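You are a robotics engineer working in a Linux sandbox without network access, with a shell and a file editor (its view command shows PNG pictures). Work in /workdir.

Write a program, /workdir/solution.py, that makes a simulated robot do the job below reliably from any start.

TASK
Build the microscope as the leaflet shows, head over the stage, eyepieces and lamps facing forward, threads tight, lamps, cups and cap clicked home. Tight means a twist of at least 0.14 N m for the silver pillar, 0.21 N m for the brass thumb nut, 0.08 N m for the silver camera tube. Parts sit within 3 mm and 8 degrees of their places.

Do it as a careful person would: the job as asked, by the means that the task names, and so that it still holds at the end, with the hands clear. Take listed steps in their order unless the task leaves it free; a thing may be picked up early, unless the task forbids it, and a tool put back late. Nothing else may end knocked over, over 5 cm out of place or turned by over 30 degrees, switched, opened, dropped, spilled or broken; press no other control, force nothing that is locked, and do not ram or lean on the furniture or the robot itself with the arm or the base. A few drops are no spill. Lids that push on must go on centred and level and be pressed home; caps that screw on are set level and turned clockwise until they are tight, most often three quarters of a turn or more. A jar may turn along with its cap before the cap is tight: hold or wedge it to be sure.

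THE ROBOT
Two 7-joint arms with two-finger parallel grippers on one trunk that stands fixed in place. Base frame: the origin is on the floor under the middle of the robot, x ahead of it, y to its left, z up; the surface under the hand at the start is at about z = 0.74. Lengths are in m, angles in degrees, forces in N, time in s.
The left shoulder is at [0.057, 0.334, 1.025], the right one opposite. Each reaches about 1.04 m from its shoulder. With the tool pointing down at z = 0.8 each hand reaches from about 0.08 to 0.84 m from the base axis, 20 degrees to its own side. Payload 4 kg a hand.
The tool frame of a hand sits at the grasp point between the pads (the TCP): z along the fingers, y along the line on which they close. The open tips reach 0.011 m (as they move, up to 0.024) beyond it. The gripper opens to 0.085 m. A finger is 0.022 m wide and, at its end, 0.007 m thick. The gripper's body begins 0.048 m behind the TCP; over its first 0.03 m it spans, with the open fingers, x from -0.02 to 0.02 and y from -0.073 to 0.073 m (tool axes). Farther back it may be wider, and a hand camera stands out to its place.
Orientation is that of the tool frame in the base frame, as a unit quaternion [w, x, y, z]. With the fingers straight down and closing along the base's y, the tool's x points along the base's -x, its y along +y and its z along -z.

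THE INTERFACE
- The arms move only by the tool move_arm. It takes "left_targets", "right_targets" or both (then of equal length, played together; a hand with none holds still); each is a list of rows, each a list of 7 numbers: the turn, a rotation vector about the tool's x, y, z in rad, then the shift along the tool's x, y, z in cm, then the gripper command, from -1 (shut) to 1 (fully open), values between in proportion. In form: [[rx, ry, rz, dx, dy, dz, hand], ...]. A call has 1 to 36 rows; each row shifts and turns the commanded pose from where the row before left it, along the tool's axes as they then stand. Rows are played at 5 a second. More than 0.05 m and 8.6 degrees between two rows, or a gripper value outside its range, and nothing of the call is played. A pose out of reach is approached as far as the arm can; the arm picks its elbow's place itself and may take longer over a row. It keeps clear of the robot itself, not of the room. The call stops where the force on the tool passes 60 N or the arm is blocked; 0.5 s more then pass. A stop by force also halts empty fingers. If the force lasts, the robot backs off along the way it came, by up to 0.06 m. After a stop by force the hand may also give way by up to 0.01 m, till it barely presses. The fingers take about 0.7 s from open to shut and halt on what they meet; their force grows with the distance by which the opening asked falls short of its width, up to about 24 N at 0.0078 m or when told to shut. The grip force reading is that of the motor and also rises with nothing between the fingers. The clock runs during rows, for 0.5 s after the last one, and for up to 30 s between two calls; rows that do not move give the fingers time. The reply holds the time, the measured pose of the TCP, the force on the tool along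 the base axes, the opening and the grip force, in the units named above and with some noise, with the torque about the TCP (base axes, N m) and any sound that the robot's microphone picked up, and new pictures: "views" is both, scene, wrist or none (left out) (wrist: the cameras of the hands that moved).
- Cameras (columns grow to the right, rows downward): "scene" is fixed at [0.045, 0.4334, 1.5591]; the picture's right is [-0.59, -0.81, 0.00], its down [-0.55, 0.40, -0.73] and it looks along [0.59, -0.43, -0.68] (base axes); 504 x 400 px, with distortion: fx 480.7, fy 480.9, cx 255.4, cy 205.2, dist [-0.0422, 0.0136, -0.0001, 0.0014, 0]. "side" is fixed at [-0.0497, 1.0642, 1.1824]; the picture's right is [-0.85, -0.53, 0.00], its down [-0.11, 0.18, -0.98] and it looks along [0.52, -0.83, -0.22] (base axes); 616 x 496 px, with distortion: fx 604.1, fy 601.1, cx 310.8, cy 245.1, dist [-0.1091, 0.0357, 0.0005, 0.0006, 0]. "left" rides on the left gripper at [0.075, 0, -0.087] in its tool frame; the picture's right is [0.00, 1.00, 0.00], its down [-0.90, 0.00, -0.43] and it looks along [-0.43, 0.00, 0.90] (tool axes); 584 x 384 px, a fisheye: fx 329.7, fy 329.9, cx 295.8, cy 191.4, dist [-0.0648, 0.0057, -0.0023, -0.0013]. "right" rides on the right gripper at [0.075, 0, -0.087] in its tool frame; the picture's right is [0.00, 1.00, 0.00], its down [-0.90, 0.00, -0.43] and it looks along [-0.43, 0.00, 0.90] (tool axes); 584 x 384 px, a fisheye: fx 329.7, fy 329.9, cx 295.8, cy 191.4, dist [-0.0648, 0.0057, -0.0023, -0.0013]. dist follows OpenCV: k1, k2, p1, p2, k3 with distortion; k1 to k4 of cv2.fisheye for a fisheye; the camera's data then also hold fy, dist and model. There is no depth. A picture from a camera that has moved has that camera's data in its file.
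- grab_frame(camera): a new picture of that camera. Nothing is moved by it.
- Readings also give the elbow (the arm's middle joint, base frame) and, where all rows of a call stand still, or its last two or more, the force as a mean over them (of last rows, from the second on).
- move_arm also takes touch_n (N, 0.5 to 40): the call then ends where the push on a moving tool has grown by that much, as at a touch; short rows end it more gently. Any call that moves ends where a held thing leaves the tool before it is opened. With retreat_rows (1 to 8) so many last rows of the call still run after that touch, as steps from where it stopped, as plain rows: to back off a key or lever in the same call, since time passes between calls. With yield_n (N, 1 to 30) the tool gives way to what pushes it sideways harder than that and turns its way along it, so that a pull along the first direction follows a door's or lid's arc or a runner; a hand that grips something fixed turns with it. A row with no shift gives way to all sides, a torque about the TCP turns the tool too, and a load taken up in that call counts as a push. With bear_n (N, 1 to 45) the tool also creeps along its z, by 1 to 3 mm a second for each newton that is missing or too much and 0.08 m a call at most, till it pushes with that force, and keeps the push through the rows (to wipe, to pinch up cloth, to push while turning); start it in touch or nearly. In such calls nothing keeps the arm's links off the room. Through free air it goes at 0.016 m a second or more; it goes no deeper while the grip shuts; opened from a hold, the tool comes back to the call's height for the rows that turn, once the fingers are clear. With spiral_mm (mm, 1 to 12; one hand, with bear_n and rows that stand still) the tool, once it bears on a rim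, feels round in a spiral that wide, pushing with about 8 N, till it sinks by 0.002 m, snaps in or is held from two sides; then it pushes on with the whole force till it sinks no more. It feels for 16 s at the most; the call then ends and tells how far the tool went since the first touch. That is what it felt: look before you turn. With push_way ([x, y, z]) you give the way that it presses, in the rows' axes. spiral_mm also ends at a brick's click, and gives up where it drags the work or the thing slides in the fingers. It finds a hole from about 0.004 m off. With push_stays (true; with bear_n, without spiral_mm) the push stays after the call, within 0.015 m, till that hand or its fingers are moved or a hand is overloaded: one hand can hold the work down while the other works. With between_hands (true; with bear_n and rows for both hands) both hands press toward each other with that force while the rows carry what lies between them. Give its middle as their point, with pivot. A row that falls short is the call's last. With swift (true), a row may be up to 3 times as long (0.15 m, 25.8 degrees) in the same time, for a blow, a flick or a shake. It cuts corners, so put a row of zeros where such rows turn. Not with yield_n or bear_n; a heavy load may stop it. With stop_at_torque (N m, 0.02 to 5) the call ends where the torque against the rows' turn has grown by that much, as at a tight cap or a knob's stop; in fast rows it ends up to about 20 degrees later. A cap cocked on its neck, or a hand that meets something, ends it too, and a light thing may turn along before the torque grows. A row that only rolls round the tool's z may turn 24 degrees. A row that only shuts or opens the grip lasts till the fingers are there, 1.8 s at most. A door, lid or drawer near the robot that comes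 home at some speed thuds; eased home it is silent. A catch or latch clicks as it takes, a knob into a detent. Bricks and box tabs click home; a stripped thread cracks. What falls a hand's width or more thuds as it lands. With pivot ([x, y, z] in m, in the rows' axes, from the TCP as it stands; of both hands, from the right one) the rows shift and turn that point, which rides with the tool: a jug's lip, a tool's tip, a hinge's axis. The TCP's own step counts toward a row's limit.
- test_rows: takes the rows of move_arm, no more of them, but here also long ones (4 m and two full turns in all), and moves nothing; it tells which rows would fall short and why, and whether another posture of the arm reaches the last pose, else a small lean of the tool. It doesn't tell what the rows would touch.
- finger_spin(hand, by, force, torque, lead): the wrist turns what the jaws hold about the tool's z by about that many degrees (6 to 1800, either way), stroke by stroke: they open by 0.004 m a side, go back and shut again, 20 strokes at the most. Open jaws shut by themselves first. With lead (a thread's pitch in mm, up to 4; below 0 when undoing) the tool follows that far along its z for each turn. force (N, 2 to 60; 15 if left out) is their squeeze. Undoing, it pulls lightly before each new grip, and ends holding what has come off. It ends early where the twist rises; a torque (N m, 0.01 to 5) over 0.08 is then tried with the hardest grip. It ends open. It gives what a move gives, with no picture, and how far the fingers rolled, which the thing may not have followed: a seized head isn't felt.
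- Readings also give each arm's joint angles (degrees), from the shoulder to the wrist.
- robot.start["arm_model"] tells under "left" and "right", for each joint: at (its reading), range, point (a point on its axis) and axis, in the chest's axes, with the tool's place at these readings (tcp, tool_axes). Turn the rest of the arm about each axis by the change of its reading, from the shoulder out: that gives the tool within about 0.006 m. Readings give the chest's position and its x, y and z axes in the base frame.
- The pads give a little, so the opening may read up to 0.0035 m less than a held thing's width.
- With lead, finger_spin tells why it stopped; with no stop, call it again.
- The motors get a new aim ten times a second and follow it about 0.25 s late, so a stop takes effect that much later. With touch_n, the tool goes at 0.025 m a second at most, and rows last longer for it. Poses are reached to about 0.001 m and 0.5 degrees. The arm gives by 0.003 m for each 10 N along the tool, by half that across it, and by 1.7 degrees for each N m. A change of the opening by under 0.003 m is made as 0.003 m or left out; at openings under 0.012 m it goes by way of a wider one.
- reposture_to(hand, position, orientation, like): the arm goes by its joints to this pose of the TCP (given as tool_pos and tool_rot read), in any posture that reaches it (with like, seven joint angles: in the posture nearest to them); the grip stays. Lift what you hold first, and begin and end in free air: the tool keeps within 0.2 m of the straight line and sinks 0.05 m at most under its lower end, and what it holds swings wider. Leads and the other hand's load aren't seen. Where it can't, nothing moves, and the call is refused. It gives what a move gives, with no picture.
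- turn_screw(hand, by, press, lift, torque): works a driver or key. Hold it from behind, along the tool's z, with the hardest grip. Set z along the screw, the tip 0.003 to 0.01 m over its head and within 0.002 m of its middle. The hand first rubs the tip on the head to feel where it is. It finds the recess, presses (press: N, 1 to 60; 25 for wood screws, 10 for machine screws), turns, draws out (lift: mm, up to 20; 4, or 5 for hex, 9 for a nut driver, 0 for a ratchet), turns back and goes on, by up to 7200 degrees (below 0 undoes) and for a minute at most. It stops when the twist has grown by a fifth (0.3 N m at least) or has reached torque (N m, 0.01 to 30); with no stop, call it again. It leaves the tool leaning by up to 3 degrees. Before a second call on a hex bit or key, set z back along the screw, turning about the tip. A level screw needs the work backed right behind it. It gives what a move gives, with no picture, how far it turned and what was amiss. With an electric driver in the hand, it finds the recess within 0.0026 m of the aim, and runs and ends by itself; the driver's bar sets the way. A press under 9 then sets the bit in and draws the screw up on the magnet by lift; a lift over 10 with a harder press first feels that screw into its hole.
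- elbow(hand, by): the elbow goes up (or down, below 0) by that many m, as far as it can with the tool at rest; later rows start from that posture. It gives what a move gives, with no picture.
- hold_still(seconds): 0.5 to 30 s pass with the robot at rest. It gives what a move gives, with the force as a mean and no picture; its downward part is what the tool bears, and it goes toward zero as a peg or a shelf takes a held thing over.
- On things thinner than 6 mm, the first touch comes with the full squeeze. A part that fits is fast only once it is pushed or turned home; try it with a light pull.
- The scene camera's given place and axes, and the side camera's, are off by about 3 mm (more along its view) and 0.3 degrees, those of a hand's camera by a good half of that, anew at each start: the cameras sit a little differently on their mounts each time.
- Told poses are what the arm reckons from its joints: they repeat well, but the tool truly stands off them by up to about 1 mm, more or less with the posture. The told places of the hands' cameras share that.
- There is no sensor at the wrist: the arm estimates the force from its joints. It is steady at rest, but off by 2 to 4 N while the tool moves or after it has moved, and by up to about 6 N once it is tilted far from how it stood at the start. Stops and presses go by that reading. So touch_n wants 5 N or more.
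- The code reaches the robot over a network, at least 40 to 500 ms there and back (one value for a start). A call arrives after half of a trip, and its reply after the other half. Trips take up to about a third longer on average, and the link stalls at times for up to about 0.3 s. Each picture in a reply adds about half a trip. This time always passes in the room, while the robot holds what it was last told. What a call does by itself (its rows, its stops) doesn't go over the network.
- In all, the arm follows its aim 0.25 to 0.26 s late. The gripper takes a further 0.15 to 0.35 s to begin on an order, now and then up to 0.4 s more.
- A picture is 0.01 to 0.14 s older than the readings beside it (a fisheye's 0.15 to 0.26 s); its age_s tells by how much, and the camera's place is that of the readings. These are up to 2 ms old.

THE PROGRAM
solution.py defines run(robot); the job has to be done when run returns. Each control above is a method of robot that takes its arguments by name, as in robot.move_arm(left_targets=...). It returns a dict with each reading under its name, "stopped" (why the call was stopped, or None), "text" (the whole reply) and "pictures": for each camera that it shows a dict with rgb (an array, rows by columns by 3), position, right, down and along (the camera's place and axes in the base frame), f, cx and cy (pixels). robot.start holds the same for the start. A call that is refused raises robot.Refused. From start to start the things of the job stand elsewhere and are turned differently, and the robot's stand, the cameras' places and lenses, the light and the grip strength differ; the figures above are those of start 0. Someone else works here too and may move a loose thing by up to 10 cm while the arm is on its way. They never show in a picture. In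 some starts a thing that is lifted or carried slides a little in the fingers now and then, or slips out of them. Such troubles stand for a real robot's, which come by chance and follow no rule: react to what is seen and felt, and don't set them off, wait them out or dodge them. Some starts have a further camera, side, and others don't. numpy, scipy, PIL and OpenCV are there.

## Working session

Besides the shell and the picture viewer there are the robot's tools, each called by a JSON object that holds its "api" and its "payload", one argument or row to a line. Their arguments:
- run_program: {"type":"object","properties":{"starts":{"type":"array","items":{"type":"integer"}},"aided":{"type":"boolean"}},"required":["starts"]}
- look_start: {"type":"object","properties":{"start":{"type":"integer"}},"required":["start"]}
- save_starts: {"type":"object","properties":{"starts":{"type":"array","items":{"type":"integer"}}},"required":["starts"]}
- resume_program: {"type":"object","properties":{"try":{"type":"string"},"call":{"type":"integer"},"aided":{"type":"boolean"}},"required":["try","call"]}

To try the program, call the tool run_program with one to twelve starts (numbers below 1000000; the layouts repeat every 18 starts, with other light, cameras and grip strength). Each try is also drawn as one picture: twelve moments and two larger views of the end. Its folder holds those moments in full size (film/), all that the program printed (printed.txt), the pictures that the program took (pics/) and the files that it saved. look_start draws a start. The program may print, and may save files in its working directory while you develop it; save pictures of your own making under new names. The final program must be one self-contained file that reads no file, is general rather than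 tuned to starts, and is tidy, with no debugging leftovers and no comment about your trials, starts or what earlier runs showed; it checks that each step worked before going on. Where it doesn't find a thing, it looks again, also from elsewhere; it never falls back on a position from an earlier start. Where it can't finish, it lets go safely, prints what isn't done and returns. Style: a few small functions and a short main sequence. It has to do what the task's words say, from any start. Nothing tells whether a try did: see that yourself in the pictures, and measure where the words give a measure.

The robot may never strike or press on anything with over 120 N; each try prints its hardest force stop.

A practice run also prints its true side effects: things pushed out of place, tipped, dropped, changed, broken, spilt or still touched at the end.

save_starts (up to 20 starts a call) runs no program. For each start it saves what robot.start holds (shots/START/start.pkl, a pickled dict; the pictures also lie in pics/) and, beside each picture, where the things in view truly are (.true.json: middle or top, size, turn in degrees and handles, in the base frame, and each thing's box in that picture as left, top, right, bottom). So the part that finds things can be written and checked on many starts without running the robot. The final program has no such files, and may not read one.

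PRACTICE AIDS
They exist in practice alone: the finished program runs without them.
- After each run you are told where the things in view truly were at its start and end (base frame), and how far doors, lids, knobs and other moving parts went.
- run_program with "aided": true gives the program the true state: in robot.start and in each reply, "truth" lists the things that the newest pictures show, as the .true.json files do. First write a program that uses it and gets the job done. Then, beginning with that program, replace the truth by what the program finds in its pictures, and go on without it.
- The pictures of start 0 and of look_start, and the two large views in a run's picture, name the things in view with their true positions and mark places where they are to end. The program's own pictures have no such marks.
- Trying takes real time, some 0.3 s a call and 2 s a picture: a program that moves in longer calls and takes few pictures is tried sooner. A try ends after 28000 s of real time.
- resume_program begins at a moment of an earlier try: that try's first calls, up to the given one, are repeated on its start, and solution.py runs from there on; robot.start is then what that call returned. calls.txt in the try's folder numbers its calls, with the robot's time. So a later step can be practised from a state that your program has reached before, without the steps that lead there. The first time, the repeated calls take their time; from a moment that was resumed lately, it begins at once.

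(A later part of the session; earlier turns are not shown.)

View /workdir/v/s0_scene.png

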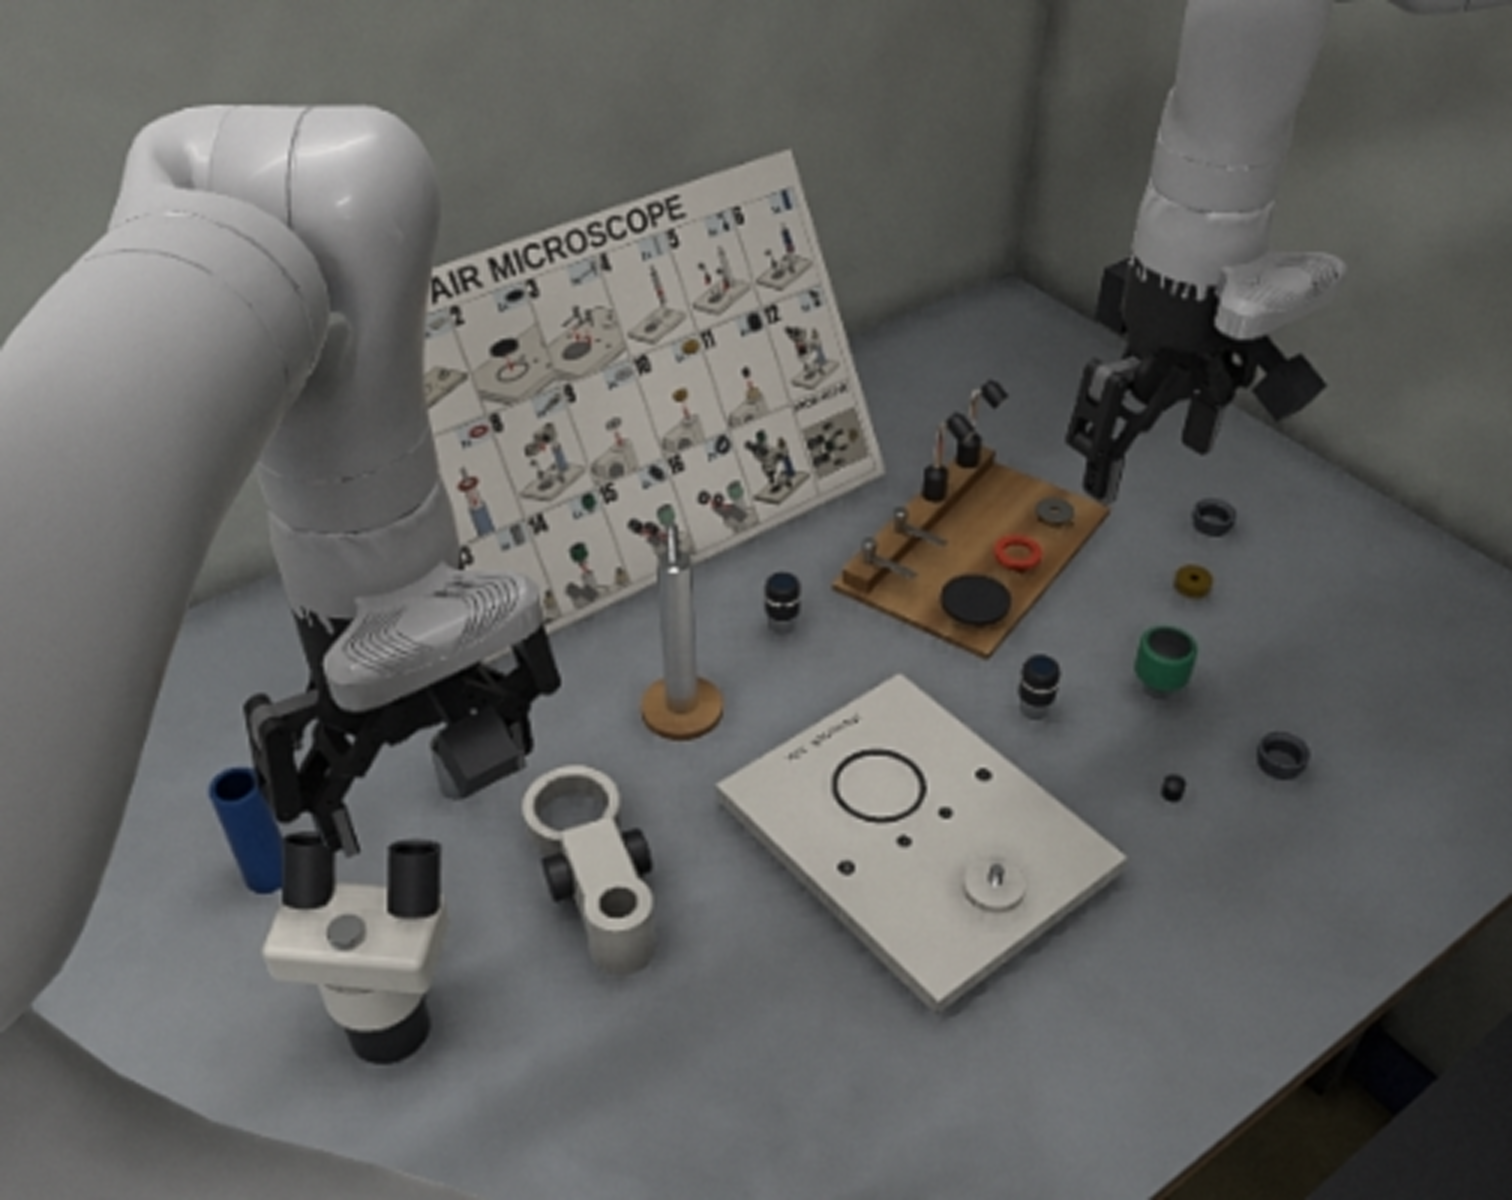

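View /workdir/v/s0_right.png

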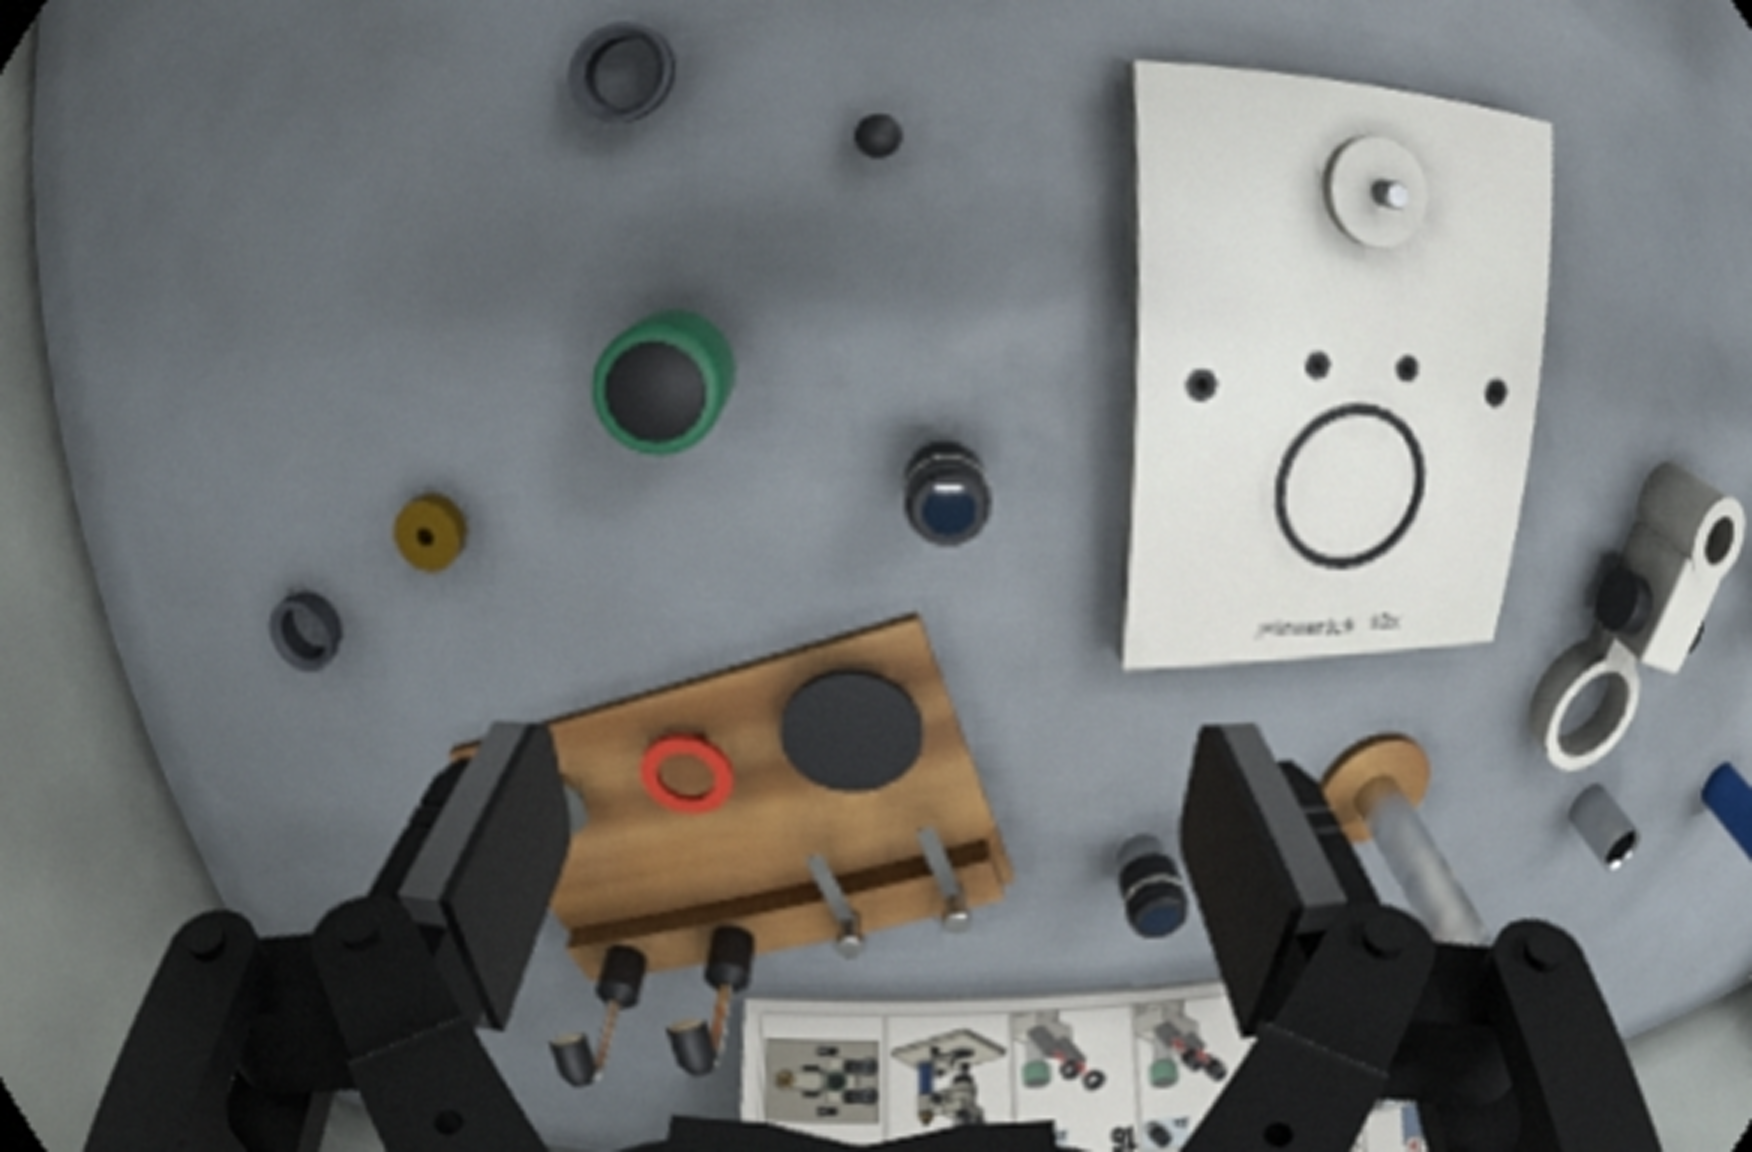

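View /workdir/v/s0_side.png

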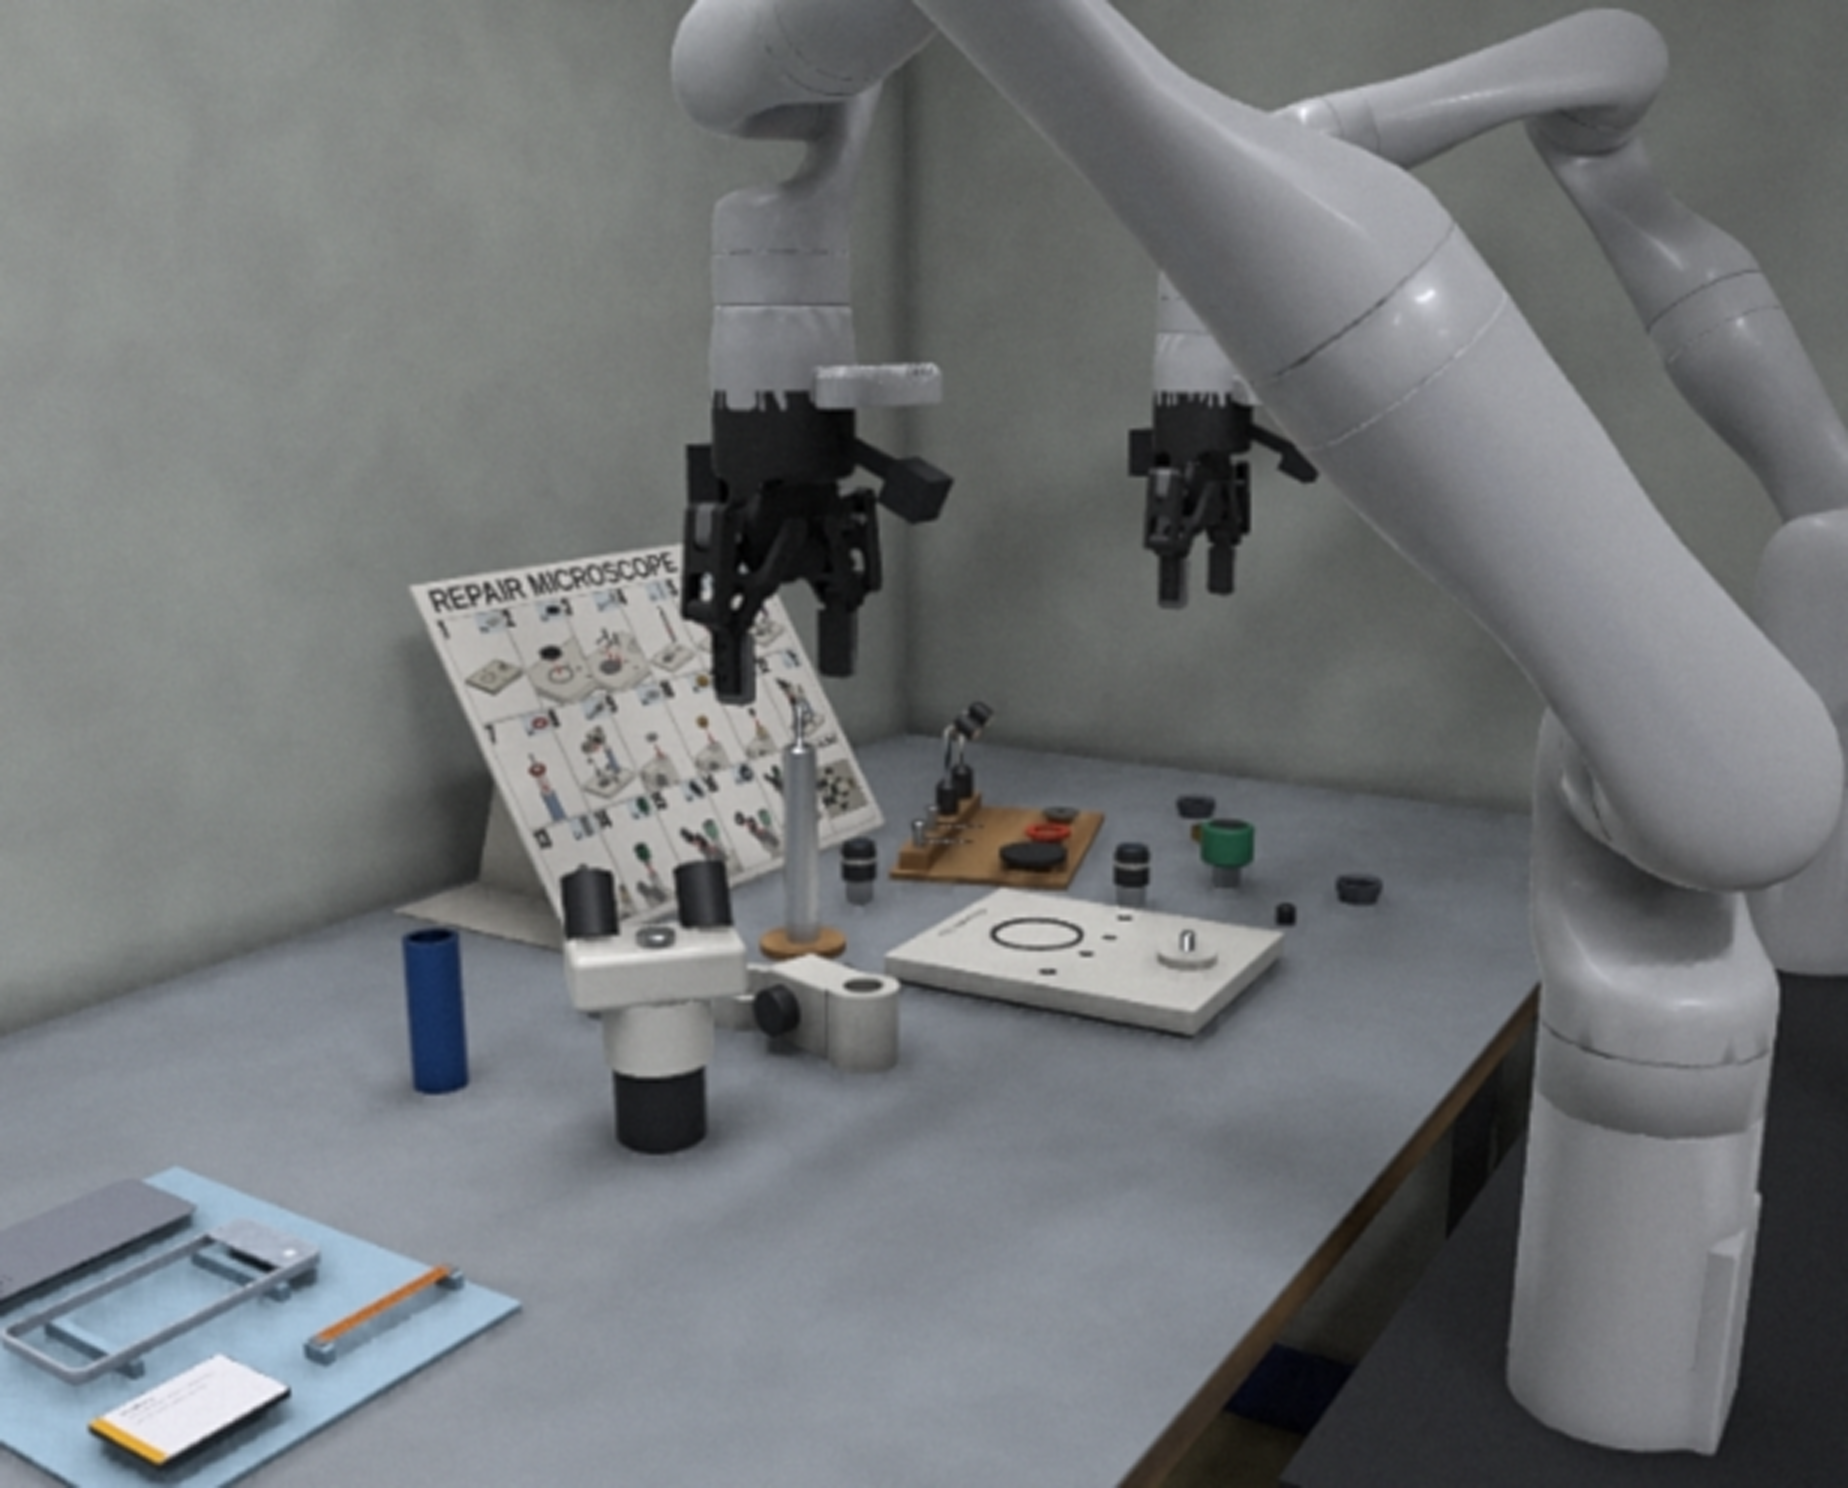

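```bash
cd /workdir && python3 -c "
import pickle,cv2,numpy as np
ims=[pickle.load(open(f'shots/{i}/start.pkl','rb'))['pictures']['scene']['rgb'][:,:,::-1] for i in range(18)]
for i,im in enumerate(ims): print(i,im.shape)
ims=[cv2.resize(im,(630,500)) for im in ims]
for k in range(2):
    m=np.vstack([np.hstack(ims[9*k+3*r:9*k+3*r+3]) for r in range(3)])
    cv2.imwrite(f'v/m{k}.png',m)
import json
for i in range(18):
    T={}
    for c in ['scene','left','right','side']:
        for t in json.load(open(f'shots/{i}/pics/000_{c}.true.json'))['things']:
            T[(t['name'],tuple(t['centre']))]=t
    print('start',i)
    for k,t in T.items(): print('   ',t['name'],t['centre'],t['size'],t['yaw'],t['tilt'],t['foot_top_z'], {a:b for a,b in t.items() if a not in ('name','centre','size','yaw','tilt','foot_top_z','box')})
" > v/truth.txt; head -90 v/truth.txt
```

```text
0 (400, 504, 3)
1 (400, 504, 3)
2 (400, 504, 3)
3 (400, 504, 3)
4 (400, 504, 3)
5 (400, 504, 3)
6 (400, 504, 3)
7 (400, 504, 3)
8 (400, 504, 3)
9 (400, 504, 3)
10 (400, 504, 3)
11 (400, 504, 3)
12 (400, 504, 3)
13 (400, 504, 3)
14 (400, 504, 3)
15 (400, 504, 3)
16 (400, 504, 3)
17 (400, 504, 3)
start 0
    microscope base [0.501, -0.031, 0.761] [0.18, 0.23, 0.043] 93.0 0 [0.74, 0.783] {}
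    black stage plate [0.65, -0.223, 0.759] [0.058, 0.058, 0.006] -71.0 0 [0.756, 0.762] {}
    stage clip [0.716, -0.184, 0.768] [0.013, 0.052, 0.035] -71.0 0 [0.751, 0.786] {}
    stage clip [0.732, -0.232, 0.768] [0.013, 0.052, 0.035] -71.0 0 [0.751, 0.786] {}
    blue spacer sleeve [0.744, 0.355, 0.787] [0.034, 0.034, 0.095] 81.0 0 [0.74, 0.835] {}
    red thrust ring [0.674, -0.294, 0.758] [0.04, 0.04, 0.004] -71.0 0 [0.756, 0.76] {}
    focus arm [0.608, 0.17, 0.765] [0.07, 0.171, 0.05] 76.0 0 [0.74, 0.79] {}
    steel washer [0.696, -0.36, 0.757] [0.034, 0.034, 0.003] -71.0 0 [0.756, 0.759] {}
    microscope head [0.588, 0.334, 0.818] [0.096, 0.078, 0.156] 48.0 0 [0.74, 0.896] {}
    green eyepiece camera [0.5, -0.282, 0.766] [0.044, 0.044, 0.052] 91.0 0 [0.74, 0.792] {}
    eyepiece [0.734, -0.087, 0.765] [0.029, 0.029, 0.05] 110.0 0 [0.74, 0.79] {}
    eyepiece [0.542, -0.188, 0.765] [0.029, 0.029, 0.05] 4.0 0 [0.74, 0.79] {}
    spot lamp [0.76, -0.285, 0.805] [0.022, 0.042, 0.102] -71.0 0 [0.754, 0.856] {}
    spot lamp [0.78, -0.342, 0.805] [0.022, 0.042, 0.102] -71.0 0 [0.754, 0.856] {}
    silver pillar [0.704, 0.032, 0.837] [0.025, 0.025, 0.178] -125.0 0 [0.748, 0.926] {}
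    brass thumb nut [0.565, -0.395, 0.747] [0.032, 0.032, 0.014] 177.0 0 [0.74, 0.754] {}
start 1
    microscope base [0.633, -0.082, 0.761] [0.18, 0.23, 0.043] -88.0 0 [0.74, 0.783] {}
    black stage plate [0.652, -0.241, 0.759] [0.058, 0.058, 0.006] -95.0 0 [0.756, 0.762] {}
    stage clip [0.728, -0.233, 0.768] [0.013, 0.052, 0.035] -95.0 0 [0.751, 0.786] {}
    stage clip [0.724, -0.282, 0.768] [0.013, 0.052, 0.035] -95.0 0 [0.751, 0.786] {}
    blue spacer sleeve [0.65, 0.203, 0.787] [0.034, 0.034, 0.095] 1.0 0 [0.74, 0.835] {}
    red thrust ring [0.646, -0.316, 0.758] [0.04, 0.04, 0.004] -95.0 0 [0.756, 0.76] {}
    focus arm [0.538, 0.099, 0.765] [0.07, 0.171, 0.05] -105.0 0 [0.74, 0.79] {}
    steel washer [0.64, -0.385, 0.757] [0.034, 0.034, 0.003] -95.0 0 [0.756, 0.759] {}
    microscope head [0.712, 0.324, 0.818] [0.096, 0.078, 0.156] -105.0 0 [0.74, 0.896] {}
    green eyepiece camera [0.481, -0.286, 0.766] [0.044, 0.044, 0.052] 138.0 0 [0.74, 0.792] {}
    eyepiece [0.557, -0.458, 0.765] [0.029, 0.029, 0.05] -97.0 0 [0.74, 0.79] {}
    eyepiece [0.466, -0.137, 0.765] [0.029, 0.029, 0.05] -163.0 0 [0.74, 0.79] {}
    spot lamp [0.728, -0.343, 0.805] [0.022, 0.042, 0.102] -95.0 0 [0.754, 0.856] {}
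    spot lamp [0.723, -0.403, 0.805] [0.022, 0.042, 0.102] -95.0 0 [0.754, 0.856] {}
    silver pillar [0.738, 0.073, 0.837] [0.025, 0.025, 0.178] -71.0 0 [0.748, 0.926] {}
    brass thumb nut [0.454, -0.193, 0.747] [0.032, 0.032, 0.014] -75.0 0 [0.74, 0.754] {}
start 2
    microscope base [0.606, 0.093, 0.761] [0.18, 0.23, 0.043] -89.0 0 [0.74, 0.783] {}
    black stage plate [0.642, -0.125, 0.759] [0.058, 0.058, 0.006] -78.0 0 [0.756, 0.762] {}
    stage clip [0.713, -0.094, 0.768] [0.013, 0.052, 0.035] -78.0 0 [0.751, 0.786] {}
    stage clip [0.723, -0.143, 0.768] [0.013, 0.052, 0.035] -78.0 0 [0.751, 0.786] {}
    blue spacer sleeve [0.791, 0.332, 0.787] [0.034, 0.034, 0.095] 92.0 0 [0.74, 0.835] {}
    red thrust ring [0.658, -0.198, 0.758] [0.04, 0.04, 0.004] -78.0 0 [0.756, 0.76] {}
    focus arm [0.597, 0.242, 0.765] [0.07, 0.171, 0.05] -86.0 0 [0.74, 0.79] {}
    steel washer [0.673, -0.266, 0.757] [0.034, 0.034, 0.003] -78.0 0 [0.756, 0.759] {}
    microscope head [0.627, 0.383, 0.818] [0.096, 0.078, 0.156] -80.0 0 [0.74, 0.896] {}
    green eyepiece camera [0.455, -0.212, 0.766] [0.044, 0.044, 0.052] -12.0 0 [0.74, 0.792] {}
    eyepiece [0.796, 0.072, 0.765] [0.029, 0.029, 0.05] 19.0 0 [0.74, 0.79] {}
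    eyepiece [0.831, -0.234, 0.765] [0.029, 0.029, 0.05] 114.0 0 [0.74, 0.79] {}
    spot lamp [0.745, -0.2, 0.805] [0.022, 0.042, 0.102] -78.0 0 [0.754, 0.856] {}
    spot lamp [0.758, -0.258, 0.805] [0.022, 0.042, 0.102] -78.0 0 [0.754, 0.856] {}
    silver pillar [0.779, 0.21, 0.837] [0.025, 0.025, 0.178] -79.0 0 [0.748, 0.926] {}
    brass thumb nut [0.525, -0.049, 0.747] [0.032, 0.032, 0.014] 158.0 0 [0.74, 0.754] {}
start 3
    microscope base [0.608, 0.005, 0.761] [0.18, 0.23, 0.043] -94.0 0 [0.74, 0.783] {}
    black stage plate [0.666, -0.176, 0.759] [0.058, 0.058, 0.006] -90.0 0 [0.756, 0.762] {}
    stage clip [0.741, -0.161, 0.768] [0.013, 0.052, 0.035] -90.0 0 [0.751, 0.786] {}
    stage clip [0.741, -0.211, 0.768] [0.013, 0.052, 0.035] -90.0 0 [0.751, 0.786] {}
    blue spacer sleeve [0.87, 0.197, 0.787] [0.034, 0.034, 0.095] -118.0 0 [0.74, 0.835] {}
    red thrust ring [0.666, -0.251, 0.758] [0.04, 0.04, 0.004] -90.0 0 [0.756, 0.76] {}
    focus arm [0.57, 0.198, 0.765] [0.07, 0.171, 0.05] -89.0 0 [0.74, 0.79] {}
    steel washer [0.666, -0.321, 0.757] [0.034, 0.034, 0.003] -90.0 0 [0.756, 0.759] {}
    microscope head [0.465, 0.313, 0.818] [0.096, 0.078, 0.156] -114.0 0 [0.74, 0.896] {}
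    green eyepiece camera [0.454, -0.406, 0.766] [0.044, 0.044, 0.052] -113.0 0 [0.74, 0.792] {}
    eyepiece [0.585, -0.507, 0.765] [0.029, 0.029, 0.05] -40.0 0 [0.74, 0.79] {}
    eyepiece [0.496, -0.28, 0.765] [0.029, 0.029, 0.05] -111.0 0 [0.74, 0.79] {}
    spot lamp [0.751, -0.271, 0.805] [0.022, 0.042, 0.102] -90.0 0 [0.754, 0.856] {}
    spot lamp [0.751, -0.331, 0.805] [0.022, 0.042, 0.102] -90.0 0 [0.754, 0.856] {}
    silver pillar [0.731, 0.182, 0.837] [0.025, 0.025, 0.178] -74.0 0 [0.748, 0.926] {}
    brass thumb nut [0.761, -0.477, 0.747] [0.032, 0.032, 0.014] -7.0 0 [0.74, 0.754] {}
start 4
    microscope base [0.652, -0.017, 0.761] [0.18, 0.23, 0.043] -90.0 0 [0.74, 0.783] {}
    black stage plate [0.656, -0.196, 0.759] [0.058, 0.058, 0.006] -88.0 0 [0.756, 0.762] {}
    stage clip [0.73, -0.178, 0.768] [0.013, 0.052, 0.035] -88.0 0 [0.751, 0.786] {}
```

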